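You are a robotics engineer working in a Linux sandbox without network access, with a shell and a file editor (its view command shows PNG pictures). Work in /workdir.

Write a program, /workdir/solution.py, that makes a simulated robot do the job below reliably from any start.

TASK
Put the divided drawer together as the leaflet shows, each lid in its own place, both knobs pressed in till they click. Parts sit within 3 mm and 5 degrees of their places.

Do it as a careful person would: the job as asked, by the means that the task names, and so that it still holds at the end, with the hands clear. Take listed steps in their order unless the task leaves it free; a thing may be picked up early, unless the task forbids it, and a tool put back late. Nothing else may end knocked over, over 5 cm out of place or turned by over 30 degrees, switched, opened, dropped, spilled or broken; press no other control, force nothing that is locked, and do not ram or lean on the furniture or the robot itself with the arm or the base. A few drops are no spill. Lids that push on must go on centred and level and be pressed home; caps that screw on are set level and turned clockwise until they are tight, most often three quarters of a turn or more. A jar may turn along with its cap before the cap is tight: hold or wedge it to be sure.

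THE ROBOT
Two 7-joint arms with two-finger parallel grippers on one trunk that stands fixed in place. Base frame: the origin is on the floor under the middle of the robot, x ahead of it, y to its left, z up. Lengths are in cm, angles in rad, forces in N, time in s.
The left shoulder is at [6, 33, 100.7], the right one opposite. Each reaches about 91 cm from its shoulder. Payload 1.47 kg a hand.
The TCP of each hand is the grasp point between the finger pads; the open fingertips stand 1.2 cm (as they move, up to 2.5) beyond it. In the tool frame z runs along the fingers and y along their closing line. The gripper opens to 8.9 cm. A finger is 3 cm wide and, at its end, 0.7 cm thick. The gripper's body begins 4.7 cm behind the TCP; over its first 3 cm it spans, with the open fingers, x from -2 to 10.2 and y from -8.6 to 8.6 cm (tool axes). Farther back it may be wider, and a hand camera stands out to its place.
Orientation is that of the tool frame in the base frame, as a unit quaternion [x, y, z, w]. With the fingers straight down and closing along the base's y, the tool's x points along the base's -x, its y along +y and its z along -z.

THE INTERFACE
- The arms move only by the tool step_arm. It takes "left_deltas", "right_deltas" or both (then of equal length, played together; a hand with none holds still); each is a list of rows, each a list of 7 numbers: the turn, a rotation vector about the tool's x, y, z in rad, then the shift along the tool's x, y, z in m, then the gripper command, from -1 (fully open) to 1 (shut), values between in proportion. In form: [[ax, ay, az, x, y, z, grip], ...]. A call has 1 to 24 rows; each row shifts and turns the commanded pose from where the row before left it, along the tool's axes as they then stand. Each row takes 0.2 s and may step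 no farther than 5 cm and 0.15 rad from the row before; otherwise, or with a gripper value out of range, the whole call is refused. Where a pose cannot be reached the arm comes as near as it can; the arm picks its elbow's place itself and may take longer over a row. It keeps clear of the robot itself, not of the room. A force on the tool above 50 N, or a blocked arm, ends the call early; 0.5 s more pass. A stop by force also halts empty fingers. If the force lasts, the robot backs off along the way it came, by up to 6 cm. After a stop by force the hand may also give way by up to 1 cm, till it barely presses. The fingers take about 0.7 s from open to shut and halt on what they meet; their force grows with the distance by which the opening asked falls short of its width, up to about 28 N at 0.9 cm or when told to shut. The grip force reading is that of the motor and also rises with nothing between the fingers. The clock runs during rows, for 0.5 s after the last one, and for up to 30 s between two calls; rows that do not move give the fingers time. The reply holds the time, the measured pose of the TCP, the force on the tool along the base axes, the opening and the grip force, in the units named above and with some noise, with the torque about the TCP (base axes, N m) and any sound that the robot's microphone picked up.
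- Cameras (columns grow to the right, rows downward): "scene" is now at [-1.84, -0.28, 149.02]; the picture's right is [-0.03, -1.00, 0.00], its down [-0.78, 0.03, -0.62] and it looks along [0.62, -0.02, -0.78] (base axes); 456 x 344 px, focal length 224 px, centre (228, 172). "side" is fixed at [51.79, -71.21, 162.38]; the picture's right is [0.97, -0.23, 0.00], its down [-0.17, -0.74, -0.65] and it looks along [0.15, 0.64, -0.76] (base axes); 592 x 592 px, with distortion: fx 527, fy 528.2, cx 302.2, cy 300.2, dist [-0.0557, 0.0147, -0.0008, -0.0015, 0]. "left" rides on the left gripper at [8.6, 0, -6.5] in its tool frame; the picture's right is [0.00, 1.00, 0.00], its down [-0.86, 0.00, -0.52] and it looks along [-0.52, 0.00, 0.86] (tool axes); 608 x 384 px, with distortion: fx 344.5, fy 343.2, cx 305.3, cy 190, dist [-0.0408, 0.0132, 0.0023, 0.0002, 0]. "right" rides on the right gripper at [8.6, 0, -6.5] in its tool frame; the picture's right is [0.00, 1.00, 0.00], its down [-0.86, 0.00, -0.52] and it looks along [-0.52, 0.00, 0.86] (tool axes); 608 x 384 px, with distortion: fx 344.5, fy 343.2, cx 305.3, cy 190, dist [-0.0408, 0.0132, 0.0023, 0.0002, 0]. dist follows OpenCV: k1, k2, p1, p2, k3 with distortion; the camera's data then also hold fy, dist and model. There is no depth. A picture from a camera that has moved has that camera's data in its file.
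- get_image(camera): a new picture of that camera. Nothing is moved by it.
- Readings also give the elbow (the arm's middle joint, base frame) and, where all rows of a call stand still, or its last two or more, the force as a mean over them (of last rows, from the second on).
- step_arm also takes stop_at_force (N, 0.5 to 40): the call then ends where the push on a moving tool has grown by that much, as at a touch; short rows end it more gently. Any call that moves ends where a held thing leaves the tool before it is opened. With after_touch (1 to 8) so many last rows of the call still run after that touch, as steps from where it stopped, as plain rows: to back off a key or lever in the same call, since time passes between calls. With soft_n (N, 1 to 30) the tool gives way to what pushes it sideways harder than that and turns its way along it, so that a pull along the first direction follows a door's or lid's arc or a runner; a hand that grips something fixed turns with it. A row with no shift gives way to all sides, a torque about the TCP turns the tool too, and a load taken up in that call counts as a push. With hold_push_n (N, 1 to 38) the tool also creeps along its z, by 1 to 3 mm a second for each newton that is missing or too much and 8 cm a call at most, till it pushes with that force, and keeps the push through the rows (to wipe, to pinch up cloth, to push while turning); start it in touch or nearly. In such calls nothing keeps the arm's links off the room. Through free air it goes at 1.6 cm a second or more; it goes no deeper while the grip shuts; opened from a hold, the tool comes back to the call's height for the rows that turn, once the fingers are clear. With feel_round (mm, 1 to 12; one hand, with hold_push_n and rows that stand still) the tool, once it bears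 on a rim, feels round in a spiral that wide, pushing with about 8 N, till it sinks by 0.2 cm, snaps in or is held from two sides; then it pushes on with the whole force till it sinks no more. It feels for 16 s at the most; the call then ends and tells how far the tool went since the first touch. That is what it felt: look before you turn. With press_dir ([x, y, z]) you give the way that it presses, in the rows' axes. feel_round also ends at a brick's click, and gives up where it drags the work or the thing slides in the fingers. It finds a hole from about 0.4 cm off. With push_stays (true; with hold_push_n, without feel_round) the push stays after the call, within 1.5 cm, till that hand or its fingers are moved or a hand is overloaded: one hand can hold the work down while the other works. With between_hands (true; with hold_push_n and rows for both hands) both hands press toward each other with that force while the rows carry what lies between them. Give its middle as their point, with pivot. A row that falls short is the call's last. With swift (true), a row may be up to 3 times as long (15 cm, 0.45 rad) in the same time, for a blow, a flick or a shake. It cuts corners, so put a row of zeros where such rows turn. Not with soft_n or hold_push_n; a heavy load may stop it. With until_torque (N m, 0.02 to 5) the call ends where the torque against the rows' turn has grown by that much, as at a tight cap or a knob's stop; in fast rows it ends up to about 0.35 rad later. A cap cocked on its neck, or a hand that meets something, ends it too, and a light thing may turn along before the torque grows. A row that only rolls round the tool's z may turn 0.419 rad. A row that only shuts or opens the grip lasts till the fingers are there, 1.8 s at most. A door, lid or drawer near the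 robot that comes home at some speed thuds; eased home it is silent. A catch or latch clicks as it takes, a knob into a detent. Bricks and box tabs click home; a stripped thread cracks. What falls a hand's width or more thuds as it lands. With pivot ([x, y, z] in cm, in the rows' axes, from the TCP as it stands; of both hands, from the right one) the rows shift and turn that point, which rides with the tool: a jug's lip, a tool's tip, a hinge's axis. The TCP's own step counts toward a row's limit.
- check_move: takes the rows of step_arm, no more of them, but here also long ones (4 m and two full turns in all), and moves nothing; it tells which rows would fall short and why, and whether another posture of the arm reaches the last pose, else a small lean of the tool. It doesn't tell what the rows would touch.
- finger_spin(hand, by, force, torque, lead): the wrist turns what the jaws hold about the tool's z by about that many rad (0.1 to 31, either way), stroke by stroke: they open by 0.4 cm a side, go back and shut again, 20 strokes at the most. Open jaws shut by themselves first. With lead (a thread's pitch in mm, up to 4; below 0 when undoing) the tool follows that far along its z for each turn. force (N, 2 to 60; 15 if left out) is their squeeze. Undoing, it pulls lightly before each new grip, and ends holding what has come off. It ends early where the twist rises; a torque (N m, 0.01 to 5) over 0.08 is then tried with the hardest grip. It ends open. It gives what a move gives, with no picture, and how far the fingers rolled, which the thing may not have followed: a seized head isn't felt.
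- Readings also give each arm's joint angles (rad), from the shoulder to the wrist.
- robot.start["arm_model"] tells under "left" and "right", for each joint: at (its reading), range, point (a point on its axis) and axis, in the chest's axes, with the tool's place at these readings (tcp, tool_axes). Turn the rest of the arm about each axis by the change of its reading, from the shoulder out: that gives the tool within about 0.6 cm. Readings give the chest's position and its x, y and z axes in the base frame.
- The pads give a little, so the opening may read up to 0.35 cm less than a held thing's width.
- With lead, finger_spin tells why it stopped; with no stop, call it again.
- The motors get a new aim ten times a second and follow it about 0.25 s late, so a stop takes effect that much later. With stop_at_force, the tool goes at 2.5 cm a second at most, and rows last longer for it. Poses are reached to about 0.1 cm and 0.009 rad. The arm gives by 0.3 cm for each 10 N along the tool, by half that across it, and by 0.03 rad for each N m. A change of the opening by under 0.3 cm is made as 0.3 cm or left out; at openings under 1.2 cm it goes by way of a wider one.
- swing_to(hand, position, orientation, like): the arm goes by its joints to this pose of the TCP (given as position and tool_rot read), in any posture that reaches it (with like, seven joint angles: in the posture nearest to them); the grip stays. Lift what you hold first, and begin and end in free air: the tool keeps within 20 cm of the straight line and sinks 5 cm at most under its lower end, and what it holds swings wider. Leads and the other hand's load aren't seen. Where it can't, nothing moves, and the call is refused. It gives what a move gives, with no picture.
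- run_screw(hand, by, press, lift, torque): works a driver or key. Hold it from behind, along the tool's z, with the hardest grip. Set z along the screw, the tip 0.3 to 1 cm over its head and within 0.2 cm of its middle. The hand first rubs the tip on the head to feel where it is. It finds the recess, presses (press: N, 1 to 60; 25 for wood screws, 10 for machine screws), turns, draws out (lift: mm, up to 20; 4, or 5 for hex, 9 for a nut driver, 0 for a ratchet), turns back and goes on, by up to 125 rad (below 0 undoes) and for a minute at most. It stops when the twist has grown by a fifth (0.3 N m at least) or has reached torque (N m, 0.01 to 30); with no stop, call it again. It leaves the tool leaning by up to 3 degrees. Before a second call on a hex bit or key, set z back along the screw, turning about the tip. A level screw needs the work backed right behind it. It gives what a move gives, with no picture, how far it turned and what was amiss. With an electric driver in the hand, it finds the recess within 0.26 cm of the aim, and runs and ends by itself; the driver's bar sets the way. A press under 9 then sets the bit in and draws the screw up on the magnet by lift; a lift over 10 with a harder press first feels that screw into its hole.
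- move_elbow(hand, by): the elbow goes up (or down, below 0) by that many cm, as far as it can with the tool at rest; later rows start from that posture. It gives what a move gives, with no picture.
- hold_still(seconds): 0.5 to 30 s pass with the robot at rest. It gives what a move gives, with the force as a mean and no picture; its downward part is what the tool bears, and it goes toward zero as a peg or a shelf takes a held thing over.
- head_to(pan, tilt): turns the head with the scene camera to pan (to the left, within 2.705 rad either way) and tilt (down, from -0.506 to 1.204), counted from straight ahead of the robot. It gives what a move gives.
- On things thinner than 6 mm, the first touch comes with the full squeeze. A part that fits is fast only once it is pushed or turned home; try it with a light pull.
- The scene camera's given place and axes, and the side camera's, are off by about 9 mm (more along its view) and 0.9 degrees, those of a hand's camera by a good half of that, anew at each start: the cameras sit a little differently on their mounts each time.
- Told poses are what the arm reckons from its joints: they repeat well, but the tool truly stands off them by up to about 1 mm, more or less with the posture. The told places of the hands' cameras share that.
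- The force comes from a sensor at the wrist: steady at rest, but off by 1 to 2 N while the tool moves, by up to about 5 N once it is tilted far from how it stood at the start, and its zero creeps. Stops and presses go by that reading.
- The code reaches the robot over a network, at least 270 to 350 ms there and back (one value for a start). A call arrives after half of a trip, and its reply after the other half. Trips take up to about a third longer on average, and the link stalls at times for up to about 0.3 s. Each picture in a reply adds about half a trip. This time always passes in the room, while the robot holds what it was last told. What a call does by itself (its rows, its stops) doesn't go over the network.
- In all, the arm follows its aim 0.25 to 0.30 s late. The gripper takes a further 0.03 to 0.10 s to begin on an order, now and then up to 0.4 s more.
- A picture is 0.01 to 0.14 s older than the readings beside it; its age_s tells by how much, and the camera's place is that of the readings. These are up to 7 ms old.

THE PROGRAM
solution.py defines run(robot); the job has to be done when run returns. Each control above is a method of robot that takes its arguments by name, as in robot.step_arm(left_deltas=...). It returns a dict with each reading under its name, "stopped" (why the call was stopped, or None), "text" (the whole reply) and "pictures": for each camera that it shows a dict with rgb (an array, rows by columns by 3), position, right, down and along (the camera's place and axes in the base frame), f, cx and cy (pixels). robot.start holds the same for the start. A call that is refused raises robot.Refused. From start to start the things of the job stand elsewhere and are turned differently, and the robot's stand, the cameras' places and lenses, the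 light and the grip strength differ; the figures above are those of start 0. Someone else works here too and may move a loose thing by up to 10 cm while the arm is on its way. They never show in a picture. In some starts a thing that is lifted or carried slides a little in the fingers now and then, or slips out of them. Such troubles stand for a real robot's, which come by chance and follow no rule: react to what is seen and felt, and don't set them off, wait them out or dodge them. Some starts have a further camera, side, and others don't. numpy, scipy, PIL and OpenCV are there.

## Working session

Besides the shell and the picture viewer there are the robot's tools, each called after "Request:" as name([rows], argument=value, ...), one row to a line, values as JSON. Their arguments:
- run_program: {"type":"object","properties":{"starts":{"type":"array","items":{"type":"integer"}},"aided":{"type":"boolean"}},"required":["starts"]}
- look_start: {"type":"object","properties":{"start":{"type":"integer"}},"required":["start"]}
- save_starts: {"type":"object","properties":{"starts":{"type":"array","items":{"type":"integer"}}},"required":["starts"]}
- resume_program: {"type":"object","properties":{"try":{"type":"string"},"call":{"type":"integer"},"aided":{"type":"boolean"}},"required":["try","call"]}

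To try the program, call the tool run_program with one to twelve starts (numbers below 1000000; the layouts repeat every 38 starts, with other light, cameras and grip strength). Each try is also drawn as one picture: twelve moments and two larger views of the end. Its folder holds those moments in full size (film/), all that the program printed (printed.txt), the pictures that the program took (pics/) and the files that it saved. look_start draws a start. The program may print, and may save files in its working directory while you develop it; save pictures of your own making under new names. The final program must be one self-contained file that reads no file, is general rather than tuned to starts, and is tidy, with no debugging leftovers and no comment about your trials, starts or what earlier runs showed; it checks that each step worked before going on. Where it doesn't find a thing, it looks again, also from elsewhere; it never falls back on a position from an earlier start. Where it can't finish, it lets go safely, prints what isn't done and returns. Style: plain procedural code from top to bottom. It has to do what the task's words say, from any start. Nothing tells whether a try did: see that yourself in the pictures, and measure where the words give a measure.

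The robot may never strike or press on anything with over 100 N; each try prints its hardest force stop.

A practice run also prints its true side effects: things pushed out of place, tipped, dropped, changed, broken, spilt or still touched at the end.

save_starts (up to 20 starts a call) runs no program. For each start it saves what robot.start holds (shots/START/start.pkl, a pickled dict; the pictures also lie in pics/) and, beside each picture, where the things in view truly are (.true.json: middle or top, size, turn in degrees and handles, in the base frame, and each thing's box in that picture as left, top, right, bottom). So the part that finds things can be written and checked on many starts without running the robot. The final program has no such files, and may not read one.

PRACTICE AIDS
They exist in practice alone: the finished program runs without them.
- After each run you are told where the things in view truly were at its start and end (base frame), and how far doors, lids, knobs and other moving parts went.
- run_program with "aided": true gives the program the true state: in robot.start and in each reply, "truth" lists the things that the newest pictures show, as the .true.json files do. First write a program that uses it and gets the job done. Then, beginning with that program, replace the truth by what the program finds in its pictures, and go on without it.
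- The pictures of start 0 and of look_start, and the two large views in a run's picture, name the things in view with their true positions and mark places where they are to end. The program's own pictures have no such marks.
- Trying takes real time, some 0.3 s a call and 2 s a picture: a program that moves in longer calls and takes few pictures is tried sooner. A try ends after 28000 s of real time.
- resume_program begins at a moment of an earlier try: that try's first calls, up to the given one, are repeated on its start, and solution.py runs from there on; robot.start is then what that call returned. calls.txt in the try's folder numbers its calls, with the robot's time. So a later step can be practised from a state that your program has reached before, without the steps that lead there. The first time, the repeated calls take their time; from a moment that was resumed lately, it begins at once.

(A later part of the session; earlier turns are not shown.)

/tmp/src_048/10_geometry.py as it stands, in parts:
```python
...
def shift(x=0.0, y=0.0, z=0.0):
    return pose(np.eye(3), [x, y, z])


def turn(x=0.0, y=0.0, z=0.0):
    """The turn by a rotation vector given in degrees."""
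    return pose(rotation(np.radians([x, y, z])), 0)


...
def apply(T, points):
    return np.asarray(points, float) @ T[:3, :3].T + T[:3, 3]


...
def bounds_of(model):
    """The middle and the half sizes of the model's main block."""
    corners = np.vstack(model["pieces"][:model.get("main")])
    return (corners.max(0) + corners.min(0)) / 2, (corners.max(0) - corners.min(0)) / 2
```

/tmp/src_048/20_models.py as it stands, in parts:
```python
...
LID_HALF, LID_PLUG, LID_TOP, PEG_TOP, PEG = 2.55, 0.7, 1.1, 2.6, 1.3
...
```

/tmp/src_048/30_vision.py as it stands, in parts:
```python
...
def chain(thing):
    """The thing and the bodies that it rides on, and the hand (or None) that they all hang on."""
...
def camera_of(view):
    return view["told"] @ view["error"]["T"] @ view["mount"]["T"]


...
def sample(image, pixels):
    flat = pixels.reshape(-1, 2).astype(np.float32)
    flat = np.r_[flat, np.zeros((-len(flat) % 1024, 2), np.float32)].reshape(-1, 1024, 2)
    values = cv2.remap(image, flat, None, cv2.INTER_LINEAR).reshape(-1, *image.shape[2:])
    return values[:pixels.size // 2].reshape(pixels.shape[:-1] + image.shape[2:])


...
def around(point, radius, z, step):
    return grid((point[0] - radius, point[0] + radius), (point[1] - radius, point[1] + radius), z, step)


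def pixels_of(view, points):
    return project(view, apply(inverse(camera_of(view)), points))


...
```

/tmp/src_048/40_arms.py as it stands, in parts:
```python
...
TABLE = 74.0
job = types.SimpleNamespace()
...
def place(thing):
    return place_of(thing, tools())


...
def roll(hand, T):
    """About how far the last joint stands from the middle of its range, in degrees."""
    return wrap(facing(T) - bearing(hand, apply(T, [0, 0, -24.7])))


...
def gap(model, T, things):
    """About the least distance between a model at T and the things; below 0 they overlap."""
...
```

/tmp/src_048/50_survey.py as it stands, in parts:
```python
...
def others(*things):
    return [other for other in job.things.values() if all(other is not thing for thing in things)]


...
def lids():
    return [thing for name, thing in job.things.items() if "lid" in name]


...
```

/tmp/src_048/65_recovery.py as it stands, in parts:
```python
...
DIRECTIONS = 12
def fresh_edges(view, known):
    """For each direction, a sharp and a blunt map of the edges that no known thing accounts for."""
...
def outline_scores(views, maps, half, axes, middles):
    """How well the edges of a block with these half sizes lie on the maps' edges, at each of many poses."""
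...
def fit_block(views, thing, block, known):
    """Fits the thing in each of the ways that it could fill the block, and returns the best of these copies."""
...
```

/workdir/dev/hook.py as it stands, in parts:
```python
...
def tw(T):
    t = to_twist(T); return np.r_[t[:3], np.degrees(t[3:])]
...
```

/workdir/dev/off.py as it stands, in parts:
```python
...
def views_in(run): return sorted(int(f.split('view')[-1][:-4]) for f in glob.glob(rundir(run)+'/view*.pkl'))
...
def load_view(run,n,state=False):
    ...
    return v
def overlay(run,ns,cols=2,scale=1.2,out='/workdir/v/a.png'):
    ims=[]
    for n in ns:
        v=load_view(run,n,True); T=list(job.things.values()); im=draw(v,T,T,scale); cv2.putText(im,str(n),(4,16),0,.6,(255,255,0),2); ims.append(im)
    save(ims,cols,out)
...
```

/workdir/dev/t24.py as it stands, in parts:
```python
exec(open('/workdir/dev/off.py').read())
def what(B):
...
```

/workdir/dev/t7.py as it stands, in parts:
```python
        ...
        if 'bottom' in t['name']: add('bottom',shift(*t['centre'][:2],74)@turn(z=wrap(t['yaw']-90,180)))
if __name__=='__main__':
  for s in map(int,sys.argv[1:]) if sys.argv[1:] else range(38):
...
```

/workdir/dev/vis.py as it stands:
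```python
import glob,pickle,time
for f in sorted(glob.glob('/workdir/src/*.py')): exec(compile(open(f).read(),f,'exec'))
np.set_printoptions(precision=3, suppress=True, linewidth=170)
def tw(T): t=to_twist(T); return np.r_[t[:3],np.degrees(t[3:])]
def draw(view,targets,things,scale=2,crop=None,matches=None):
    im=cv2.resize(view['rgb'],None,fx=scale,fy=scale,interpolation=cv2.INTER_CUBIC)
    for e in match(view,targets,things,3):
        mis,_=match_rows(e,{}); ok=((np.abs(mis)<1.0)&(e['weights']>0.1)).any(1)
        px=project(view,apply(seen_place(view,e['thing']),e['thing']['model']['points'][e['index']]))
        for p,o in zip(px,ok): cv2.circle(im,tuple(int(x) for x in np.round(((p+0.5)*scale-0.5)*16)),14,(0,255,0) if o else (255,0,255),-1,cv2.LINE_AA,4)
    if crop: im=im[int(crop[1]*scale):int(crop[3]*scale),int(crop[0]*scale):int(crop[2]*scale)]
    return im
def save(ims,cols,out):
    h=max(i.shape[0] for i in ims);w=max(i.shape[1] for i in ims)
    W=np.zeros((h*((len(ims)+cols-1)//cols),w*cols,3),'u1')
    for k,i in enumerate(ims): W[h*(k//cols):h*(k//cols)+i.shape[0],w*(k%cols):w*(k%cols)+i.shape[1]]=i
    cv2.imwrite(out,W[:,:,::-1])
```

```bash
cd /workdir; for n in 494 524; do echo == $n; grep -E "DROPP|FOUND|SETBACK|STAND|DRAW|HAND|PUT DOWN|SLID|SHOVED|aside" runs/048_start$n/log.txt | cut -c1-170 | sed -E 's/ +/ /g' | tail -32; done; sed -n '/DROPPED cherry/,$p' runs/048_start494/log.txt | tail -n +1 | cut -c1-150 | sed -E 's/ +/ /g' | tail -150 | head -40
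```

```text
== 494
[247] DROPPED right side [ 74.993 -16.629 82.297 -0.245 -0.073 0.212]
[248] SETBACK the right arm was stopped: the held thing left the tool
[259] FOUND right side [ 75.617 -16.555 74.679 0.124 -0.147 0.143] from [ 74.98 -16.639 82.259 -0.245 0.041 0.212]
[303] DROPPED back [ 70.359 31.604 84.657 0.13 0.423 122.002]
[304] SETBACK the left arm was stopped: the held thing left the tool
[315] FOUND back [ 72.072 33.836 78.695 -0.2 0.039 134.136] from [ 70.269 31.604 84.657 0.13 0.423 122.002]
[315] STAND UP back left 1.1 [ -0. -0. 5.489 0. 180. 0. ]
[325] PUT DOWN back left [ 66.54 52.406 74. 0. 0. 180. ]
[337] FOUND back [ 66.58 52.519 74.125 0.157 -0.509 -179.781] from [ 66.553 52.579 74. -0. 0. -179.886]
[462] DROPPED long divider 1 [ 72.199 29.388 84.855 -0.447 0.058 -44.561]
[463] SETBACK the left arm was stopped: the held thing left the tool
[473] FOUND long divider 1 [ 71.824 29.857 75.836 85.552 -21.632 -32.437] from [ 72.199 29.388 84.865 -0.447 0.058 -44.561]
[473] STAND UP long divider 1 left 4.0 [-2.938 2.239 2. 90. 0. 0. ]
[484] HAND OVER left [58.776 1.393 93.586 44.737 5.89 14.219] [-2.923 2.328 2. 90. -0.065 -0.065] [ 2.712 0. 3.967 180. 0. 0. ] 22.001 7.83
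[498] PUT DOWN long divider 1 right [ 54.54 -19.594 74. 0. 0. 90. ]
[510] FOUND long divider 1 [ 54.632 -19.718 74.159 -0.337 -0.102 90.033] from [ 54.574 -19.591 74. -0. -0. 90. ]
[574] DROPPED long divider 2 [ 72.095 35.809 84.855 -0.035 -0.297 -13.326]
[575] SETBACK the left arm was stopped: the held thing left the tool
[585] FOUND long divider 2 [72.358 37.495 74.749 0.218 -0.095 -0.409] from [ 72.105 35.809 84.855 -0.035 -0.297 -13.326]
[645] SLID short divider 1 [ 0.046 -0.032 -0.551 0.001 0.054 0.045]
[924] DROPPED walnut lid [ 58.049 -35.512 82.532 -0.659 -0.024 79.258]
[925] SETBACK the right arm was stopped: the held thing left the tool
[938] FOUND walnut lid [ 58.238 -41.712 74.063 -5.462 -2.273 76.057] from [ 58.251 -41.722 74.005 -0.005 0.004 76.3 ]
[981] DROPPED cherry lid [57.686 -0.788 82.516 0.386 -0.319 0.175]
[982] SETBACK the right arm was stopped: the held thing left the tool
[1051] SETBACK the cherry lid was not found
[1119] SETBACK the cherry lid was not found
[1189] SETBACK the cherry lid was not found
[1258] SETBACK the cherry lid was not found
[1326] SETBACK the cherry lid was not found
[1395] SETBACK the cherry lid was not found
[1464] SETBACK the cherry lid was not found
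== 524
[67] SETBACK the left arm was stopped: the held thing left the tool
[82] FOUND maple lid [ 67.599 19.388 76.714 -81.204 0.647 -1.22 ] from [60.264 24.598 83.919 0.114 0.084 85.743]
[82] DRAW OUT maple lid drag left [-2.499 0.054 0. ] [ 67.618 20.277 81.977 180. 0. 0. ]
[100] FOUND maple lid [ 67.561 19.416 76.657 -81.113 -0.017 0.229] from [ 65.1 19.442 76.714 -81.204 0.647 -1.22 ]
[100] DRAW OUT maple lid drag left [-0.015 5. 0. ] [ 67.559 20.305 81.908 180. 0. -0. ]
[118] FOUND maple lid [ 67.571 19.452 76.68 -80.274 1.148 0.034] from [ 67.546 24.416 76.657 -81.113 -0.017 0.229]
[118] DRAW OUT maple lid drag left [0.057 5. 0. ] [ 67.584 20.339 81.836 180. 0. 0. ]
[137] FOUND maple lid [ 67.571 19.359 76.408 -79.67 0.933 0.323] from [ 67.628 24.451 76.68 -80.274 1.148 0.034]
[137] DRAW OUT maple lid drag left [0.028 5. 0. ] [ 67.579 20.244 81.705 180. 0. -0. ]
[156] FOUND maple lid [ 67.521 19.469 76.553 -79.395 1.965 0.341] from [ 67.6 24.359 76.408 -79.67 0.933 0.323]
[156] DRAW OUT maple lid drag left [0.08 4.999 0. ] [ 67.54 20.353 81.828 180. 0. 0. ]
[175] FOUND maple lid [ 67.71 19.37 76.493 -81.265 0.555 0.008] from [ 67.601 24.468 76.553 -79.395 1.965 0.341]
[175] DRAW OUT maple lid drag left [0.028 5. 0. ] [ 67.716 20.26 81.764 180. 0. 0. ]
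[183] SETBACK the maple lid could not be stood up
[197] FOUND maple lid [ 67.669 19.47 76.635 -79.613 0.767 0.464] from [ 67.738 24.37 76.493 -81.265 0.555 0.008]
[197] DRAW OUT maple lid drag left [0.011 5. 0. ] [ 67.674 20.356 81.926 180. 0. -0. ]
[201] SETBACK the fingers found nothing to drag
[215] FOUND maple lid [ 67.757 19.804 76.327 -72.981 0.477 0.701] from [ 67.669 19.47 76.635 -79.613 0.767 0.464]
[215] DRAW OUT maple lid drag left [-0.023 5. 0. ] [ 67.757 20.665 81.698 180. -0. 0. ]
[219] SETBACK the fingers found nothing to drag
[233] FOUND maple lid [ 67.746 19.861 76.23 -71.84 0.849 0.452] from [ 67.757 19.804 76.327 -72.981 0.477 0.701]
[233] DRAW OUT maple lid drag left [-2.5 0.005 0. ] [ 67.752 20.716 81.576 180. 0. -0. ]
[237] SETBACK the fingers found nothing to drag
[251] FOUND maple lid [ 67.759 19.92 76.284 -70.434 0.486 0.281] from [ 67.746 19.861 76.23 -71.84 0.849 0.452]
[251] DRAW OUT maple lid drag left [ 2.5 -0.002 0. ] [ 67.763 20.768 81.607 180. 0. -0. ]
[255] SETBACK the fingers found nothing to drag
[269] FOUND maple lid [ 67.744 19.914 76.23 -70.773 0.774 0.555] from [ 67.759 19.92 76.284 -70.434 0.486 0.281]
[269] DRAW OUT maple lid drag left [-2.5 -0. 0. ] [ 67.749 20.763 81.558 180. 0. -0. ]
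[273] SETBACK the fingers found nothing to drag
[287] FOUND maple lid [ 67.744 19.932 76.229 -70.455 0.73 0.268] from [ 67.744 19.914 76.23 -70.773 0.774 0.555]
[287] DRAW OUT maple lid drag left [ 2.5 -0.008 0. ] [ 67.751 20.78 81.552 180. 0. -0. ]
[291] SETBACK the fingers found nothing to drag
[981] DROPPED cherry lid [57.686 -0.788 82.516 0.386 -0.319 0.175]
[982] SETBACK the right arm was stopped: the held thing left the tool
[997] fallen? 0.642 0.447 226 0.57 [ 52.219 -0.202 79.267 -59.525 -60.332 73.725]
[997] fallen? 0.549 0.357 252 0.283 [ 51.955 5.474 77.029 30.2 -64.986 -44.299]
[997] fallen? 0.581 0.388 263 0.486 [ 52.152 3.099 78.88 41.922 -68.445 -53.085]
[997] fallen? 0.516 0.429 268 0.673 [ 51.941 15.098 77.449 46.895 -67.473 -57.275]
[997] fallen? 0.564 0.393 305 3.04 [ 50.421 -12.736 77.333 95.192 68.697 73.835]
[997] fallen? 0.451 0.39 269 3.081 [ 50.499 -14.177 77.659 87.057 74.993 69.024]
[997] fallen? 0.184 0.267 15 -0.228 [57.698 -0.79 73.999 -0.112 0.004 -0.11 ]
[997] fallen? 0.175 0.229 35 -0.244 [57.715 -0.749 74.587 -0.193 -0.005 0.189]
[997] fallen? 0.172 0.222 36 -0.285 [57.701 -0.8 74.906 -0.293 -0.125 1.119]
[997] fallen? 0.147 0.433 194 -0.183 [57.571 -1.09 80.918 1.33 -1.36 0.701]
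[1051] fallen? 0.64 0.433 231 2.002 [ 50.625 18.56 76.742 52.141 -64.823 -63.415]
[1051] fallen? 0.563 0.395 243 1.349 [ 49.145 14.246 77.995 -93.351 65.109 -76.291]
[1051] fallen? 0.493 0.37 257 4.051 [ 49.407 -14.894 77.559 103.13 62.159 78.107]
[1051] fallen? 0.6 0.412 255 1.405 [ 49.08 16.249 77.693 -90.205 67.736 -74.164]
[1051] fallen? 0.591 0.431 255 1.438 [ 49.148 -0.632 78.136 -77.93 80.052 -63.07 ]
[1051] fallen? 0.552 0.43 235 4.7 [ 50.848 -18.507 76.891 -38.885 -61.577 56.924]
[1051] fallen? 0.089 0.267 30 -0.242 [57.464 -0.461 73.99 -0.851 -0.045 -0.316]
[1051] fallen? 0.131 0.438 16 -0.311 [57.525 -0.794 74.614 -0.266 -0.062 -0.555]
[1051] fallen? 0.137 0.353 17 -0.298 [57.542 -0.792 75.011 -0.29 -0.057 -0.685]
[1051] fallen? 0.182 0.6 180 -0.247 [57.609 -1.156 80.069 1.276 -0.899 -0.282]
[1051] SETBACK the cherry lid was not found
[1065] fallen? 0.648 0.467 214 0.582 [ 52.22 -0.321 78.699 -60.208 -59.892 74.715]
[1065] fallen? 0.513 0.407 275 3.039 [ 50.491 -13.269 77.56 83.331 77.471 64.233]
[1065] fallen? 0.511 0.421 309 1.905 [ 51.072 10.182 77.491 65.229 -65.873 -67.772]
[1065] fallen? 0.516 0.412 308 1.904 [ 51.084 10.196 77.546 65.697 -65.76 -68.42 ]
[1065] fallen? 0.509 0.359 270 3.077 [ 50.47 -15.865 77.54 89.708 72.283 70.162]
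[1065] fallen? 0.546 0.477 258 0.48 [ 52.545 -0.328 80.227 -60.043 -60.623 74.139]
[1065] fallen? 0.167 0.212 33 -0.295 [57.673 -0.697 74.108 0.171 0.134 -0.653]
[1065] fallen? 0.188 0.324 34 -0.319 [57.719 -0.799 74.692 0.272 0.118 -0.65 ]
[1065] fallen? 0.182 0.353 17 -0.295 [57.8 -0.777 74.746 -1.618 -0.232 -1.876]
[1065] fallen? 0.165 0.415 195 -0.148 [57.556 -1.127 80.953 0.588 -2.115 0.304]
[1091] spot lid 0.62 [ 79.294 -34.657 74. -0. 0.003 1.407] 0.52 60 92 92
[1119] fallen? 0.593 0.388 245 1.301 [ 49.192 14.343 77.897 -93.309 64.945 -76.452]
[1119] fallen? 0.581 0.46 278 1.272 [ 49.197 18.017 78.017 -88.01 69.626 -72.218]
[1119] fallen? 0.564 0.381 244 1.308 [ 49.202 11.875 77.834 -93.678 64.307 -76.985]
[1119] fallen? 0.133 0.233 30 -0.282 [57.525 -0.865 74.024 0.098 -0.06 -0.102]
[1119] fallen? 0.114 0.364 33 -0.299 [57.59 -0.52 74.86 0.493 0.223 -0.669]
[1119] fallen? 0.137 0.412 17 -0.277 [57.6 -0.79 75.006 -0.099 -0.034 -0.047]
```

```bash
cd /workdir; cat > dev/t25.py <<'EOF'
exec(open('/workdir/dev/off.py').read())
ims=[]
for run,lo,hi in (('048_start494',992,997),('048_start524',77,82)):
    for n in [n for n in views_in(run) if lo<=n<=hi][-3:]:
        v=load_view(run,n); im=v['rgb']; im=(im if im.max()>2 else im*255).astype(np.uint8).copy(); cv2.putText(im,str(n),(4,16),0,.6,(255,255,0),2); ims.append(im)
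save(ims,3,'/workdir/v/a.png')
EOF
python3 dev/t25.py
```

```text
(no output)
```

View /workdir/v/a.png

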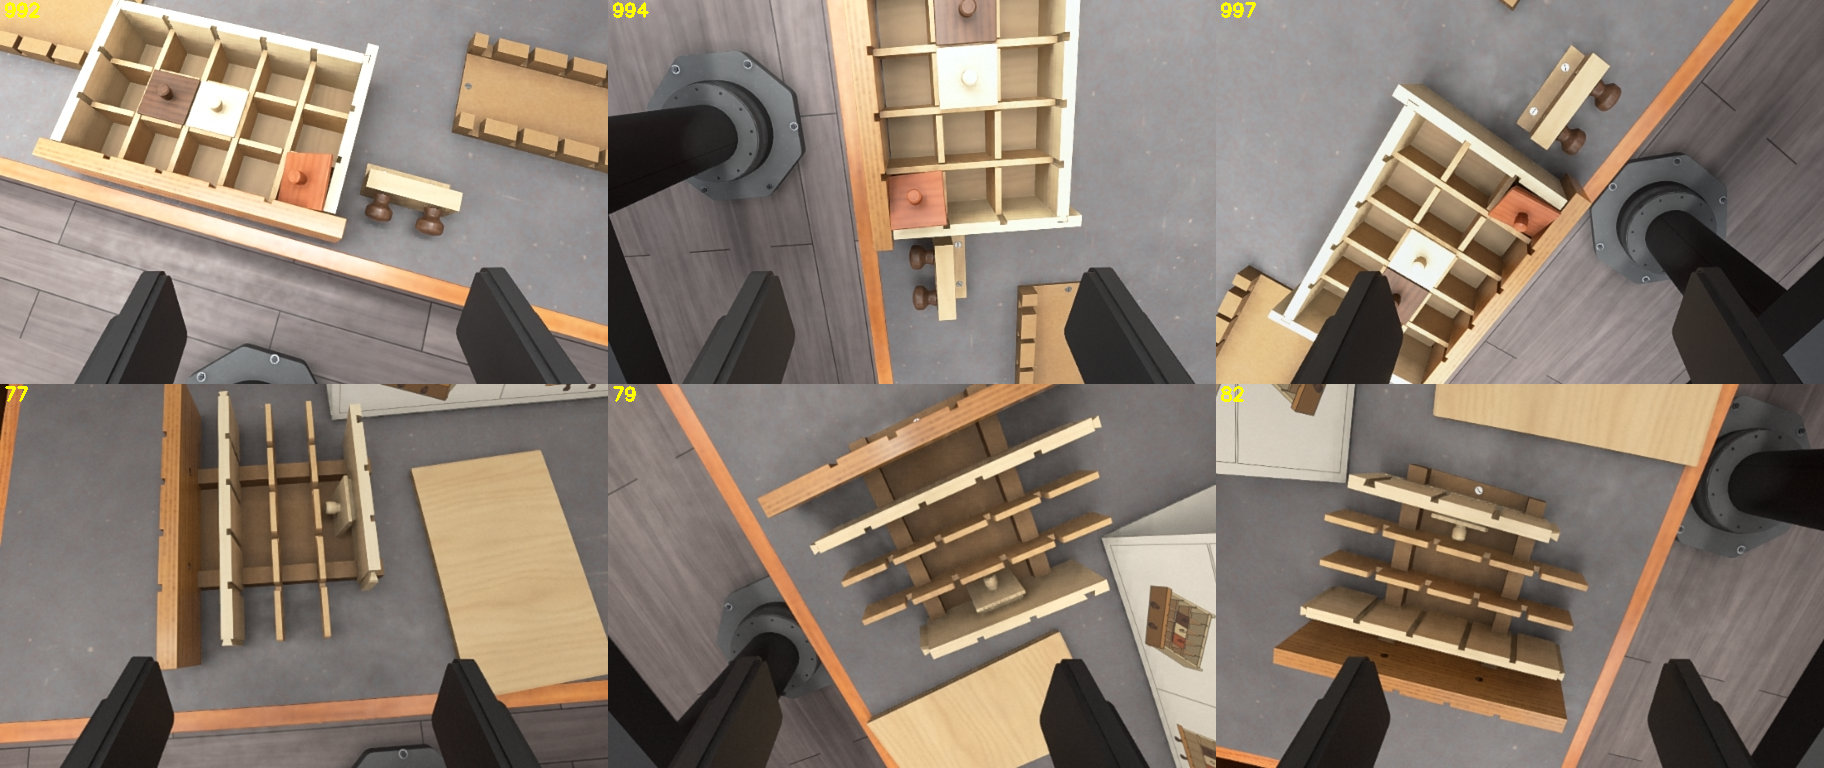

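```bash
cd /workdir; cat > dev/t26.py <<'EOF'
exec(open('/workdir/dev/off.py').read())
run='048_start494'; ns=[992,994,997]
load_view(run,ns[-1],True); views=[load_view(run,n) for n in ns]
job.reading=dict(job.reading,time_s=500.0)
thing=job.things['cherry lid']; thing['missing']=True
(middle, half), last = bounds_of(thing["model"]), place(thing); print(middle,half,tw(last))
known = [other for other in others(thing) if not other.get("missing") and not chain(other)[1]]
sharp, blunt = zip(*[fresh_edges(views_, known) for views_ in views])
for rx in (-10,0,10):
  for z in (79.3,79.8):
    block=shift(57.5,0.0,z)@turn(z=5)@turn(x=rx)@shift(*middle)
    copy=fit_block(views,thing,block,known)
    print(tw(copy['T']),copy['support'],copy['seen'],[outline_scores(views, m, half, copy["T"][None, :3, :3], apply(copy["T"], [middle]))[0] for m in (sharp,blunt)],gap(copy['model'],copy['T'],known))
ims=[draw(v,[copy],known+[copy],2) for v in views]
ims=[im[int(p[1])-150:int(p[1])+150,int(p[0])-200:int(p[0])+200] for im,p in zip(ims,[2*pixels_of(v,copy['T'][None,:3,3])[0] for v in views])]
for v,m in zip(views,sharp):
    p=2*pixels_of(v,copy['T'][None,:3,3])[0]; im=cv2.resize((255*m.max(0)).astype(np.uint8),None,fx=2,fy=2)[...,None].repeat(3,2); ims.append(im[int(p[1])-150:int(p[1])+150,int(p[0])-200:int(p[0])+200].copy())
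save(ims,3,'/workdir/v/a.png')
EOF
python3 dev/t26.py; grep -n -A8 "^def bounds_of" src/*.py; grep -n -A14 "^def lid_model" src/20_models.py
```

```text
[0.  0.  0.9] [2.55 2.55 0.2 ] [57.686 -0.79  82.516  0.345 -0.319  0.282]
[ 57.534  -0.419  79.725 -16.625  -1.542   2.539] 0.6903225806451613 155 [np.float64(0.24789631874829313), np.float64(0.36721368324397613)] -0.1561299682669245
[ 57.538  -0.418  79.72  -16.514  -1.661   2.071] 0.7019867549668874 151 [np.float64(0.2532071296797362), np.float64(0.3785780888454333)] -0.13694601825194097
[ 57.525  -0.389  79.684 -13.519  -1.527   1.946] 0.6975308641975309 162 [np.float64(0.21874727458904), np.float64(0.34858463087309344)] -0.14559004519112462
[ 57.504  -0.376  79.678 -12.921  -0.144   1.636] 0.7410071942446043 139 [np.float64(0.21925729148921216), np.float64(0.3487455716560487)] -0.1513928352080316
[ 57.49   -0.342  79.705 -11.509   0.372   1.64 ] 0.7664233576642335 137 [np.float64(0.21138614991702884), np.float64(0.33887456043311104)] -0.15739711250341193
[ 57.504  -0.361  79.701 -12.45   -0.693   1.743] 0.7272727272727273 143 [np.float64(0.2141967017471885), np.float64(0.34625029266730106)] -0.16045013404542585
src/10_geometry.py:141:def bounds_of(model):
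src/10_geometry.py-142-    """The middle and the half sizes of the model's main block."""
src/10_geometry.py-143-    corners = np.vstack(model["pieces"][:model.get("main")])
src/10_geometry.py-144-    return (corners.max(0) + corners.min(0)) / 2, (corners.max(0) - corners.min(0)) / 2
src/10_geometry.py-145-
src/10_geometry.py-146-
105:def lid_model(underside=False):
106-    """The plug's edges count only in the model of the underside, since they lie in shadow while the lid is upright."""
107-    square = (-LID_HALF, LID_HALF)
108-    plate, peg = box(square, square, (LID_PLUG, LID_TOP)), round_piece((PEG / 2, PEG / 2), (LID_TOP, PEG_TOP))
109-    plug = np.r_[box((-2.0, 2.0), (-2.0, 2.0), [0]), box((-2.2, 2.2), (-2.2, 2.2), (0.25, LID_PLUG))]
110-    return solid([plate, plug], plain=[peg]) if underside else solid([plate], plain=[plug, peg])
111-
112-
113-def rack_model(slots, half):
114-    """slots: (y, thickness) of the boards, which stand on the plate between blocks."""
115-    low, high = min(slots)[0] - 2.15, max(slots)[0] + 2.15
116-    marks = [low] + sorted(y + s * (t / 2 + 0.05) for y, t in slots for s in (-1, 1)) + [high]
117-    blocks = [box((s * (half - 1.8), s * half), ys, (0.4, 2.0)) for s in (-1, 1) for ys in zip(marks[::2], marks[1::2])]
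118-    return solid([box((-half, half), (low, high), (0, 0.4))] + blocks)
119-
```

View /workdir/v/a.png

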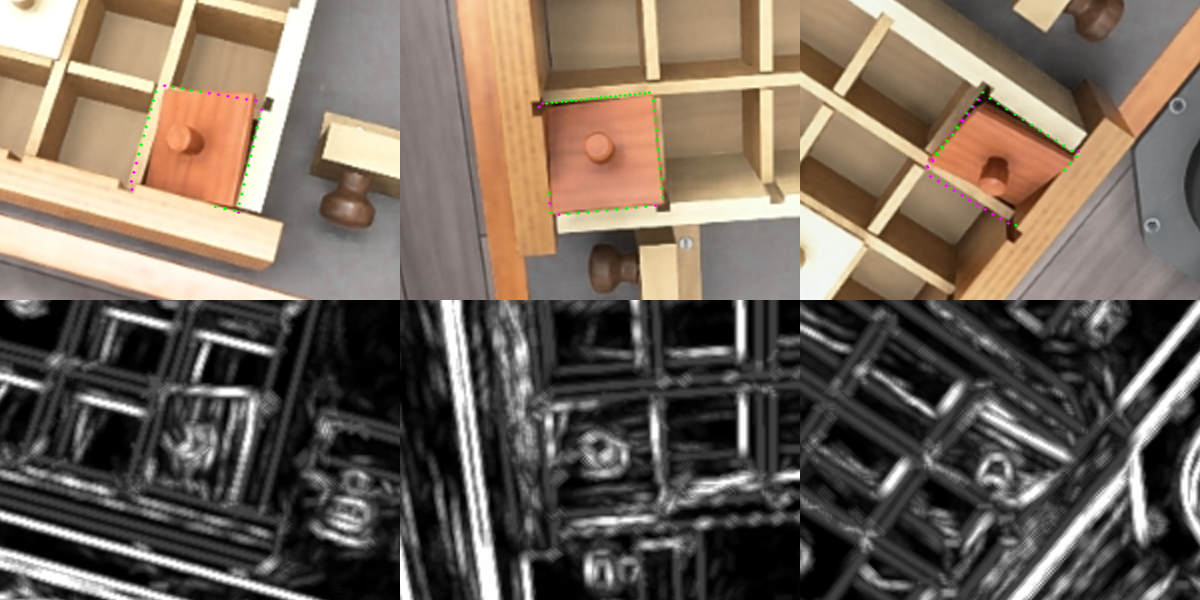

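```bash
cd /workdir; grep -H -E "FOUND (maple|walnut|cherry)" runs/0{3[0-9],4[0-9]}_*/log.txt | sed -E 's/runs\///; s/\/log.txt:/ /; s/ +/ /g' | cut -c1-150; cat src/30_vision.py | sed -n '1,100p;150,244p'
```

```text
040_start422 [944] FOUND walnut lid [ 74.817 -19.739 76.041 -1.814 3.165 2.638] from [ 72.765 -13.659 82.636 0.185 -0.12 3.017]
040_start428 [750] FOUND maple lid [ 58.848 -14.337 74.829 -32.348 -17.976 59.973] from [ 58.859 -14.606 74. -0.001 -0.013 62.712]
040_start428 [773] FOUND maple lid [ 59.037 -13.965 74.81 -31.061 -19.491 63.81 ] from [ 58.99 -14.445 74.79 -32.542 -18.966 59.916]
040_start430 [742] FOUND cherry lid [ 45.342 -29.217 76.04 2.057 -2.47 74.691] from [ 45.754 -23.021 82.559 -0.079 -0.163 117.271]
040_start432 [648] FOUND maple lid [ 50.027 -11.786 78.501 0.622 -1.648 78.722] from [50.214 -6.816 82.513 -0.032 0.344 82.172]
041_start420 [895] FOUND maple lid [ 77.311 -25.478 76.574 38.087 140.601 -11.625] from [ 78.051 -25.919 73.983 0.016 0.01 59.57 ]
041_start420 [924] FOUND maple lid [ 52.03 36.893 76.373 93.423 124.244 40.147] from [52.89 37.137 74.005 0.001 -0.002 16.343]
041_start420 [950] FOUND maple lid [ 52.761 31.342 76.378 -106.1 109.861 -32.811] from [53.583 31.349 74.004 -0. -0.002 -1.928]
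041_start420 [975] FOUND maple lid [ 51.101 31.478 73.921 -0.325 -0.077 -91.504] from [51.08 31.495 73.988 -0. -0. -1.478]
042_start428 [660] FOUND maple lid [ 60.2 -14.734 76.58 132.933 61.869 18.716] from [ 60.523 -15.027 74.001 -0. 0. 50.985]
042_start428 [689] FOUND maple lid [49.057 27.968 73.919 -0.309 0.341 -1.063] from [49.044 27.974 73.989 -0.001 -0.001 -0.89 ]
047_start467 [884] FOUND maple lid [ 46.053 -30.738 74.098 -0.184 -0.759 11.639] from [ 46.021 -30.758 73.988 0.001 -0.007 11.431]
047_start469 [83] FOUND cherry lid [ 59.334 15.535 73.962 -3.951 0.307 -92.755] from [59.42 15.652 73.967 -0.015 -0.001 -2.947]
047_start471 [83] FOUND walnut lid [ 46.182 -3.774 74.067 -5.339 0.542 -12.214] from [47.052 -5.935 84.038 -0.002 0.097 72.909]
047_start471 [125] FOUND cherry lid [ 51.681 -31.371 74.04 1.919 -0.086 -0.284] from [ 51.651 -31.356 73.971 -0.004 0.001 -0.449]
047_start472 [731] FOUND maple lid [90.856 -1.335 76.398 45.163 47.794 84.227] from [ 78.449 -12.127 82.612 -0.076 -0.101 73.279]
047_start473 [826] FOUND walnut lid [48.635 -7.629 74.112 3.564 -1.656 29.677] from [48.611 -7.775 73.981 0.008 -0.001 30.106]
047_start473 [882] FOUND cherry lid [ 40.058 -11.849 74.079 -0.488 -3.946 85.015] from [ 39.989 -11.923 73.989 0.002 -0.001 84.943]
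047_start476 [81] FOUND cherry lid [ 51.932 -16.251 81.582 -2.247 -1.342 -70.227] from [ 46.419 -17.789 83.959 0.281 -0.033 14.563]
047_start476 [105] FOUND cherry lid [ 36.951 -20.766 74.082 -4.581 -5.024 89.572] from [ 36.869 -20.753 73.971 -0.003 0.001 -0.275]
047_start477 [890] FOUND walnut lid [ 62.218 -43.679 73.914 -0.47 3.797 34.641] from [ 62.194 -43.742 73.976 0. 0. 35.171]
047_start477 [921] FOUND walnut lid [ 62.005 -43.45 73.967 3.039 7.175 127.549] from [ 62.051 -43.421 73.978 -0.001 -0. 38.145]
047_start477 [978] FOUND cherry lid [ 45.939 -28.256 73.965 1.832 -0.394 44.239] from [ 45.93 -28.282 73.978 0.005 -0.004 44.32 ]
048_start494 [938] FOUND walnut lid [ 58.238 -41.712 74.063 -5.462 -2.273 76.057] from [ 58.251 -41.722 74.005 -0.005 0.004 76.3 ]
048_start497 [907] FOUND maple lid [ 71.177 -16.335 74.852 -9.881 -6.071 137.176] from [ 71.967 -12.593 82.679 0.272 0.224 52.485]
048_start497 [951] FOUND maple lid [ 58.771 -18.737 73.972 -0.214 -0.413 -0.223] from [ 58.762 -18.728 73.991 0. 0. -0.334]
048_start497 [1004] FOUND walnut lid [ 57.824 -33.989 73.961 -5.013 4.365 -42.541] from [ 57.905 -33.904 73.984 0.002 -0. 46.553]
048_start497 [1056] FOUND walnut lid [ 58.806 -18.483 73.952 -2.573 -6.051 0.438] from [ 58.676 -18.472 73.976 0.001 0. 0.112]
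048_start502 [81] FOUND walnut lid [ 61.821 -22.197 73.886 -2.156 -3.494 -19.45 ] from [ 61.907 -22.139 73.98 0.001 0.004 69.544]
048_start502 [880] FOUND maple lid [ 64.128 -49.687 74.065 0.903 -1.941 83.602] from [ 64.141 -49.744 73.989 0.002 -0.002 83.692]
048_start510 [1111] FOUND maple lid [ 78.388 -37.188 74.097 0.685 1.067 56.501] from [ 78.403 -37.202 73.996 -0. -0. 56.559]
048_start513 [84] FOUND walnut lid [ 69.438 -24.657 78.975 -127.781 -0.88 2.178] from [ 65.827 -29.445 84.057 0.009 0.213 85.81 ]
048_start513 [109] FOUND walnut lid [ 65.416 -34.665 73.92 -0.13 -1.79 6.91 ] from [ 65.365 -34.789 73.99 0.001 0.001 7.223]
048_start513 [917] FOUND maple lid [ 69.37 -16.32 74.03 -0.1 -0.192 22.881] from [ 69.422 -16.312 73.991 0.005 0.003 22.889]
048_start524 [82] FOUND maple lid [ 67.599 19.388 76.714 -81.204 0.647 -1.22 ] from [60.264 24.598 83.919 0.114 0.084 85.743]
048_start524 [100] FOUND maple lid [ 67.561 19.416 76.657 -81.113 -0.017 0.229] from [ 65.1 19.442 76.714 -81.204 0.647 -1.22 ]
048_start524 [118] FOUND maple lid [ 67.571 19.452 76.68 -80.274 1.148 0.034] from [ 67.546 24.416 76.657 -81.113 -0.017 0.229]
048_start524 [137] FOUND maple lid [ 67.571 19.359 76.408 -79.67 0.933 0.323] from [ 67.628 24.451 76.68 -80.274 1.148 0.034]
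048_start524 [156] FOUND maple lid [ 67.521 19.469 76.553 -79.395 1.965 0.341] from [ 67.6 24.359 76.408 -79.67 0.933 0.323]
048_start524 [175] FOUND maple lid [ 67.71 19.37 76.493 -81.265 0.555 0.008] from [ 67.601 24.468 76.553 -79.395 1.965 0.341]
048_start524 [197] FOUND maple lid [ 67.669 19.47 76.635 -79.613 0.767 0.464] from [ 67.738 24.37 76.493 -81.265 0.555 0.008]
048_start524 [215] FOUND maple lid [ 67.757 19.804 76.327 -72.981 0.477 0.701] from [ 67.669 19.47 76.635 -79.613 0.767 0.464]
048_start524 [233] FOUND maple lid [ 67.746 19.861 76.23 -71.84 0.849 0.452] from [ 67.757 19.804 76.327 -72.981 0.477 0.701]
048_start524 [251] FOUND maple lid [ 67.759 19.92 76.284 -70.434 0.486 0.281] from [ 67.746 19.861 76.23 -71.84 0.849 0.452]
048_start524 [269] FOUND maple lid [ 67.744 19.914 76.23 -70.773 0.774 0.555] from [ 67.759 19.92 76.284 -70.434 0.486 0.281]
048_start524 [287] FOUND maple lid [ 67.744 19.932 76.229 -70.455 0.73 0.268] from [ 67.744 19.914 76.23 -70.773 0.774 0.555]
048_start526 [884] FOUND walnut lid [ 62.776 -47.591 73.954 0.025 -1.304 0.664] from [ 62.815 -47.587 73.984 0.007 0. 0.069]
048_start526 [943] FOUND cherry lid [ 59.498 -6.817 80.123 -46.03 19.728 60.136] from [60.835 -4.508 82.581 -0.345 0.157 1.699]
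048_start526 [967] FOUND cherry lid [ 63.532 -25.775 73.913 -0.199 0.695 -0.357] from [ 63.571 -25.761 73.975 0.001 0.001 -0.323]
048_start527 [82] FOUND cherry lid [55.363 26.315 73.924 -1.878 1.347 71.634] from [55.323 26.291 73.972 0.007 -0.004 71.705]
048_start528 [640] FOUND cherry lid [ 53.481 -11.242 74.115 -2.214 -1.555 65.476] from [ 53.406 -11.271 73.979 0.004 -0.002 65.393]
# ---------------------------------------------------------------- fitting models to pictures
# A body is a dict: its pose T in its parent's frame (a body, a hand's name or None) and a model.

CAMERA_MOUNT = pose(np.array([[0, 1, 0], [-0.8557, 0, -0.5175], [-0.5175, 0, 0.8557]]).T, [8.6, 0, -6.5])


def body(name, model, T, parent=None):
    return dict(name=name, model=model, T=T, parent=parent)


def chain(thing):
    """The thing and the bodies that it rides on, and the hand (or None) that they all hang on."""
    links = []
    while isinstance(thing, dict):
        links.append(thing)
        thing = thing["parent"]
    return links, thing


def place_of(thing, hands=None):
    links, hand = chain(thing)
    T = hands[hand] if hand else np.eye(4)
    for link in reversed(links):
        T = T @ link["T"]
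    return T


def make_view(picture, mount, hands, hand=None, hiding=()):
    """A picture made ready for fitting. `mount` is the correction of its camera's told pose."""
    axes = np.array([picture["right"], picture["down"], picture["along"]], float).T
    told = pose(Rotation.from_matrix(axes).as_matrix(), picture["position"])
    smooth = cv2.GaussianBlur(picture["rgb"].astype(np.float32), (0, 0), 0.8)
    grey = smooth.mean(2, keepdims=True)
    colour = np.concatenate([grey, smooth[..., :1] - smooth[..., 2:], smooth[..., 1:2] - grey], 2)
    colour[..., 1] *= 0.6
    slopes = [cv2.Sobel(colour, cv2.CV_32F, *order, ksize=3, scale=1 / 8) for order in ((1, 0), (0, 1))]
    noise = np.median(np.linalg.norm(slopes[0], axis=2))
    return dict(rgb=picture["rgb"], slopes=slopes, noise=max(noise, 0.5), told=told, hand=hand, hands=hands,
                mount=mount, error=dict(body("error", None, np.eye(4)), rest=np.eye(4)), hiding=list(hiding),
                focal=np.array([picture["f"], picture.get("fy", picture["f"])]),
                centre=np.array([picture["cx"], picture["cy"]]) - 0.5,
                dist=np.array(picture.get("dist", np.zeros(5)), float))


def camera_of(view):
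    return view["told"] @ view["error"]["T"] @ view["mount"]["T"]


def seen_place(view, thing):
    """The thing's pose in the camera's frame. What the camera's own hand holds shares its error."""
    if view["hand"] and chain(thing)[1] == view["hand"]:
        return inverse(view["told"] @ view["mount"]["T"]) @ place_of(thing, view["hands"])
    return inverse(camera_of(view)) @ place_of(thing, view["hands"])


def project(view, points):
    """Pixels of points given in the camera's frame."""
    xy = np.clip(points[..., :2] / np.maximum(points[..., 2:], 0.5), -1.6, 1.6)
    x, y = xy[..., 0], xy[..., 1]
    k1, k2, p1, p2, k3 = view["dist"]
    r2 = x * x + y * y
    gain = 1 + r2 * (k1 + r2 * (k2 + r2 * k3))
    bent = np.stack([x * gain + 2 * p1 * x * y + p2 * (r2 + 2 * x * x),
                     y * gain + p1 * (r2 + 2 * y * y) + 2 * p2 * x * y], -1)
    return bent * view["focal"] + view["centre"]


def in_picture(view, pixels, margin=3):
    height, width = view["rgb"].shape[:2]
    return ((pixels >= margin) & (pixels <= [width - 1 - margin, height - 1 - margin])).all(-1)


def sample(image, pixels):
    flat = pixels.reshape(-1, 2).astype(np.float32)
    flat = np.r_[flat, np.zeros((-len(flat) % 1024, 2), np.float32)].reshape(-1, 1024, 2)
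    values = cv2.remap(image, flat, None, cv2.INTER_LINEAR).reshape(-1, *image.shape[2:])
    return values[:pixels.size // 2].reshape(pixels.shape[:-1] + image.shape[2:])


def crosses(faces, eye, points):
    """Whether the line from each point to the eye runs through one of the convex pieces."""
    near = (faces[..., :3] @ points.T + faces[..., 3:] + 0.004).astype(np.float32)
    far = (faces[..., :3] @ eye + faces[..., 3] + 0.004).astype(np.float32)[..., None]
    share = near / np.where(near == far, 1e-9, near - far)
    enters = np.where(near > 0, np.where(far > 0, 2, share), 0).max(1)
    leaves = np.where((near <= 0) & (far > 0), share, 1).min(1)
    return (enters < leaves).any(0)


def hidden(view, points, things):
    """Which points (camera frame) lie behind any of the things."""
    result = np.zeros(len(points), bool)
    for thing in list(things) + view["hiding"]:
        model, back = thing["model"], inverse(seen_place(view, thing))
        local = apply(back, points)
        bounds = np.c_[np.r_[np.eye(3), -np.eye(3)], np.r_[-model["high"], model["low"]] - 0.01]
        open_ = np.flatnonzero(~result & crosses(bounds[None], back[:3, 3], local))
        if len(open_):
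            result[open_] = crosses(model["faces"], back[:3, 3], local[open_])
    return result
    seen = [entry for entry in seen if len(entry[1])]
    if not seen:
        return []
    all_pixels, all_normals = (np.vstack([entry[k] for entry in seen]) for k in (2, 3))
    matches = []
    for thing, index, pixels, normals in seen:
        apart = all_pixels[None].astype(np.float32) - pixels[:, None].astype(np.float32)
        across = np.abs(apart[..., 0] * normals[:, :1] + apart[..., 1] * normals[:, 1:])
        lengthwise = np.abs(apart[..., 0] * normals[:, 1:] - apart[..., 1] * normals[:, :1])
        crowded = ((across > 0.8) & (across < 3.5) & (lengthwise < 4) & (np.abs(normals @ all_normals.T) > 0.9)).any(1)
        offsets, weights = find_edges(view, pixels, normals, reach)
        edges = thing["model"]["edges"][index]
        trust = np.where(crowded, 0.15, 1.0) / np.sqrt(1 + np.bincount(edges)[edges] / 4)
        matches.append(dict(view=view, thing=thing, index=index, normals=normals, trust=trust, weights=weights,
                            found=(pixels * normals).sum(1)[:, None] + offsets))
    return matches


def match_rows(entry, columns):
    """A match's misses in pixels, and how they change with the twists of the bodies in `columns`."""
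    view, thing, normals = entry["view"], entry["thing"], entry["normals"]
    points = apply(seen_place(view, thing), thing["model"]["points"][entry["index"]])
    misses = entry["found"] - (project(view, points) * normals).sum(1)[:, None]
    pull = np.c_[normals, -(normals * points[:, :2]).sum(1) / points[:, 2]] * view["focal"][0] / points[:, 2:]
    links, hand = chain(thing)
    movers = [(link, seen_place(view, link), 1) for link in links] + [(view["mount"], np.eye(4), -1)]
    if not (hand and hand == view["hand"]):
        movers.append((view["error"], inverse(view["mount"]["T"]), -1))
    rows = np.zeros((len(points), 6 * len(columns)))
    for mover, T, sign in movers:
        if id(mover) in columns:
            local = pull @ T[:3, :3]
            k = 6 * columns[id(mover)]
            rows[:, k:k + 6] = sign * np.c_[local, np.cross(apply(inverse(T), points), local)]
    return misses, rows


def fit(views, targets, things, free, reaches=(6, 3, 2)):
    """Moves the free bodies until the targets' edges lie on the pictures' edges.

    `free` lists (body, spread): how far it may be off along and about its own axes (cm, degrees).
    Each target is left with "seen", the number of its edge points in sight, "support", the share of them
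    that were found, and "detail", that share with short edges counting as much as long ones.
    """
    columns = {id(mover): k for k, (mover, _) in enumerate(free)}
    priors = [mover.get("rest", mover["T"]).copy() for mover, _ in free]
    stiffness = np.concatenate([np.maximum(np.r_[s[:3], np.radians(s[3:])], 1e-5) ** -2.0 for _, s in free])
    for reach in reaches:
        matches = [entry for view in views for entry in match(view, targets, things, reach + 1)]
        for width in np.geomspace(0.6 * reach, max(0.25 * reach, 0.6), 4):
            normal = np.diag(stiffness)
            gradient = -stiffness * np.concatenate([to_twist(inverse(prior) @ mover["T"])
                                                    for prior, (mover, _) in zip(priors, free)])
            for entry in matches:
                misses, rows = match_rows(entry, columns)
                likely = entry["weights"] * np.exp(-0.5 * (misses / width) ** 2)
                weights = likely / (likely.sum(1, keepdims=True) + 0.15) * entry["trust"][:, None] / 0.5 ** 2
                normal += rows.T @ (rows * weights.sum(1)[:, None])
                gradient += rows.T @ (weights * misses).sum(1)
            for (mover, _), twist in zip(free, np.linalg.solve(normal, gradient).reshape(-1, 6)):
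                mover["T"] = mover["T"] @ from_twist(twist)
    for thing in targets:
        own = [entry for entry in matches if entry["thing"] is thing]
        thing["seen"], thing["support"], thing["detail"] = 0, 0.0, 0.0
        if own:
            hits = np.concatenate([((np.abs(match_rows(entry, {})[0]) < 1.2) & (entry["weights"] > 0.1)).any(1)
                                   for entry in own])
            edges = np.concatenate([thing["model"]["edges"][entry["index"]] for entry in own])
            thing["seen"], thing["support"] = len(hits), hits.mean()
            thing["detail"] = np.average(hits, weights=1 / np.bincount(edges)[edges])


# ---------------------------------------------------------------- searching pictures

def grid(xs, ys, z, step):
    x, y = np.meshgrid(np.arange(xs[0], xs[1] + 0.01, step), np.arange(ys[0], ys[1] + 0.01, step))
    return np.c_[x.ravel(), y.ravel(), np.full(x.size, z)]


def around(point, radius, z, step):
    return grid((point[0] - radius, point[0] + radius), (point[1] - radius, point[1] + radius), z, step)


def pixels_of(view, points):
    return project(view, apply(inverse(camera_of(view)), points))


def wood_mask(view, pale=2.5):
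    """What is warmer in colour than the grey mat, or `pale` times as bright."""
    smooth = cv2.GaussianBlur(view["rgb"].astype(np.float32), (0, 0), 1.2) + 8
    red, warmth = smooth[..., 0], np.log(smooth[..., 0] / smooth[..., 2])
    warm = warmth > np.percentile(warmth[::4, ::4], 15) + 0.15
    return (warm | (red > min(235, pale * np.median(red[~warm])))).astype(np.float32)
```

```bash
cd /workdir; grep -n "^PEG\|^LID_\|PEG_TOP =" src/*.py | head; cat > dev/t27.py <<'EOF'
exec(open('/workdir/dev/off.py').read())
CASES=[('048_start494',997,'cherry lid'),('048_start494',1051,'cherry lid'),('048_start494',1065,'cherry lid'),('048_start526',943,'cherry lid'),('040_start432',648,'maple lid'),('047_start476',81,'cherry lid'),('048_start497',907,'maple lid'),('040_start428',750,'maple lid'),('047_start472',731,'maple lid'),('048_start524',82,'maple lid'),('048_start513',84,'walnut lid'),('047_start471',83,'walnut lid'),('040_start422',944,'walnut lid')]
def case(run,n,name):
    ns=[m for m in views_in(run) if m<=n][-3:]
    load_view(run,ns[-1],True); views=[load_view(run,m) for m in ns]
    job.reading=dict(job.reading,time_s=500.0)
    thing=job.things[name]; thing['missing']=True
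    return views,thing
def ring_map(view,edges,point):
    radius=PEG/2*view['focal'][0]/np.linalg.norm(camera_of(view)[:3,3]-point)
    angles=np.arange(2*DIRECTIONS)*np.pi/DIRECTIONS
    rims=[np.roll(edges[k%DIRECTIONS],np.round(radius*np.array([np.sin(a),np.cos(a)])).astype(int),(0,1)) for k,a in enumerate(angles)]
    return np.sqrt(rims).mean(0)**2
if __name__=='__main__':
  ims=[]
  for c in CASES:
    views,thing=case(*c); last=place(thing)
    known = [other for other in others(thing) if not other.get("missing") and not chain(other)[1]]
    sharp, blunt = zip(*[fresh_edges(v, known) for v in views])
    t0=time.time()
    spots=np.vstack([around(last[:3,3],12,TABLE+z,0.15) for z in np.arange(2.4,11,0.25)])
    maps=[ring_map(v,m,last[:3,3]).astype(np.float32) for v,m in zip(views,sharp)]
    sc=np.mean([sample(m,pixels_of(v,spots)) for v,m in zip(views,maps)],0)
    out=[]
    for _ in range(5):
        k=np.argmax(sc); p=spots[k]; near=min((np.linalg.norm(apply(place(l),[0,0,PEG_TOP])-p),l['name']) for l in lids() if l is not thing)
        out.append(f"{sc[k]:.2f}{np.round(p,1)}"+('*' if near[0]<1.5 else '')); sc[np.linalg.norm((spots-p)*[1,1,.4],axis=1)<1.5]=0
    print(c,*out,f'{time.time()-t0:.1f}s')
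    if len(ims)<6: ims+=[np.clip(400*m,0,255).astype(np.uint8)[...,None].repeat(3,2) for m in maps]
  save(ims,3,'/workdir/v/a.png')
EOF
python3 dev/t27.py
```

```text
src/20_models.py:16:LID_HALF, LID_PLUG, LID_TOP, PEG_TOP, PEG = 2.55, 0.7, 1.1, 2.6, 1.3
src/50_survey.py:8:LID_COLOURS = {"walnut lid": (0.45, 0.7), "maple lid": (0.05, 1.7), "cherry lid": (1.4, 1.0)}
('048_start494', 997, 'cherry lid') nan[ 45.7 -12.8  76.4] nan[ 47.3 -12.8  76.4] nan[ 49.  -12.8  76.4] nan[ 50.6 -12.8  76.4] nan[ 52.3 -12.8  76.4] 0.5s
('048_start494', 1051, 'cherry lid') nan[ 45.7 -12.8  76.4] nan[ 47.3 -12.8  76.4] nan[ 49.  -12.8  76.4] nan[ 50.6 -12.8  76.4] nan[ 52.3 -12.8  76.4] 0.5s
('048_start494', 1065, 'cherry lid') nan[ 45.7 -12.8  76.4] nan[ 47.3 -12.8  76.4] nan[ 49.  -12.8  76.4] nan[ 50.6 -12.8  76.4] nan[ 52.3 -12.8  76.4] 0.5s
('048_start526', 943, 'cherry lid') nan[ 48.8 -16.5  76.4] nan[ 50.5 -16.5  76.4] nan[ 52.1 -16.5  76.4] nan[ 53.8 -16.5  76.4] nan[ 55.4 -16.5  76.4] 0.5s
('040_start432', 648, 'maple lid') nan[ 38.2 -18.8  76.4] nan[ 39.9 -18.8  76.4] nan[ 41.5 -18.8  76.4] nan[ 43.2 -18.8  76.4] nan[ 44.8 -18.8  76.4] 0.5s
('047_start476', 81, 'cherry lid') nan[ 34.4 -29.8  76.4] nan[ 36.1 -29.8  76.4] nan[ 37.7 -29.8  76.4] nan[ 39.4 -29.8  76.4] nan[ 41.  -29.8  76.4] 0.4s
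('048_start497', 907, 'maple lid') nan[ 60.  -24.6  76.4] nan[ 61.6 -24.6  76.4] nan[ 63.3 -24.6  76.4] nan[ 64.9 -24.6  76.4] nan[ 66.6 -24.6  76.4] 0.4s
('040_start428', 750, 'maple lid') nan[ 46.9 -26.6  76.4] nan[ 48.5 -26.6  76.4] nan[ 50.2 -26.6  76.4] nan[ 51.8 -26.6  76.4] nan[ 53.5 -26.6  76.4] 0.5s
('047_start472', 731, 'maple lid') nan[ 66.4 -24.1  76.4] nan[ 67.9 -24.1  76.4] nan[ 69.4 -24.1  76.4] nan[ 70.9 -24.1  76.4] nan[ 72.4 -24.1  76.4] 0.4s
('048_start524', 82, 'maple lid') nan[48.3 12.6 76.4] nan[49.9 12.6 76.4] nan[51.6 12.6 76.4] nan[53.2 12.6 76.4] nan[54.9 12.6 76.4] 0.4s
('048_start513', 84, 'walnut lid') nan[ 53.8 -41.4  76.4] nan[ 55.5 -41.4  76.4] nan[ 57.1 -41.4  76.4] nan[ 58.8 -41.4  76.4] nan[ 60.4 -41.4  76.4] 0.4s
('047_start471', 83, 'walnut lid') nan[ 35.1 -17.9  76.4] nan[ 36.7 -17.9  76.4] nan[ 38.4 -17.9  76.4] nan[ 40.  -17.9  76.4] nan[ 41.7 -17.9  76.4] 0.5s
('040_start422', 944, 'walnut lid') nan[ 60.8 -25.7  76.4] nan[ 62.4 -25.7  76.4] nan[ 64.1 -25.7  76.4] nan[ 65.7 -25.7  76.4] nan[ 67.4 -25.7  76.4] 0.4s/workdir/dev/t27.py:13: RuntimeWarning: invalid value encountered in sqrt
  return np.sqrt(rims).mean(0)**2
/workdir/dev/t27.py:29: RuntimeWarning: invalid value encountered in cast
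  if len(ims)<6: ims+=[np.clip(400*m,0,255).astype(np.uint8)[...,None].repeat(3,2) for m in maps]
```

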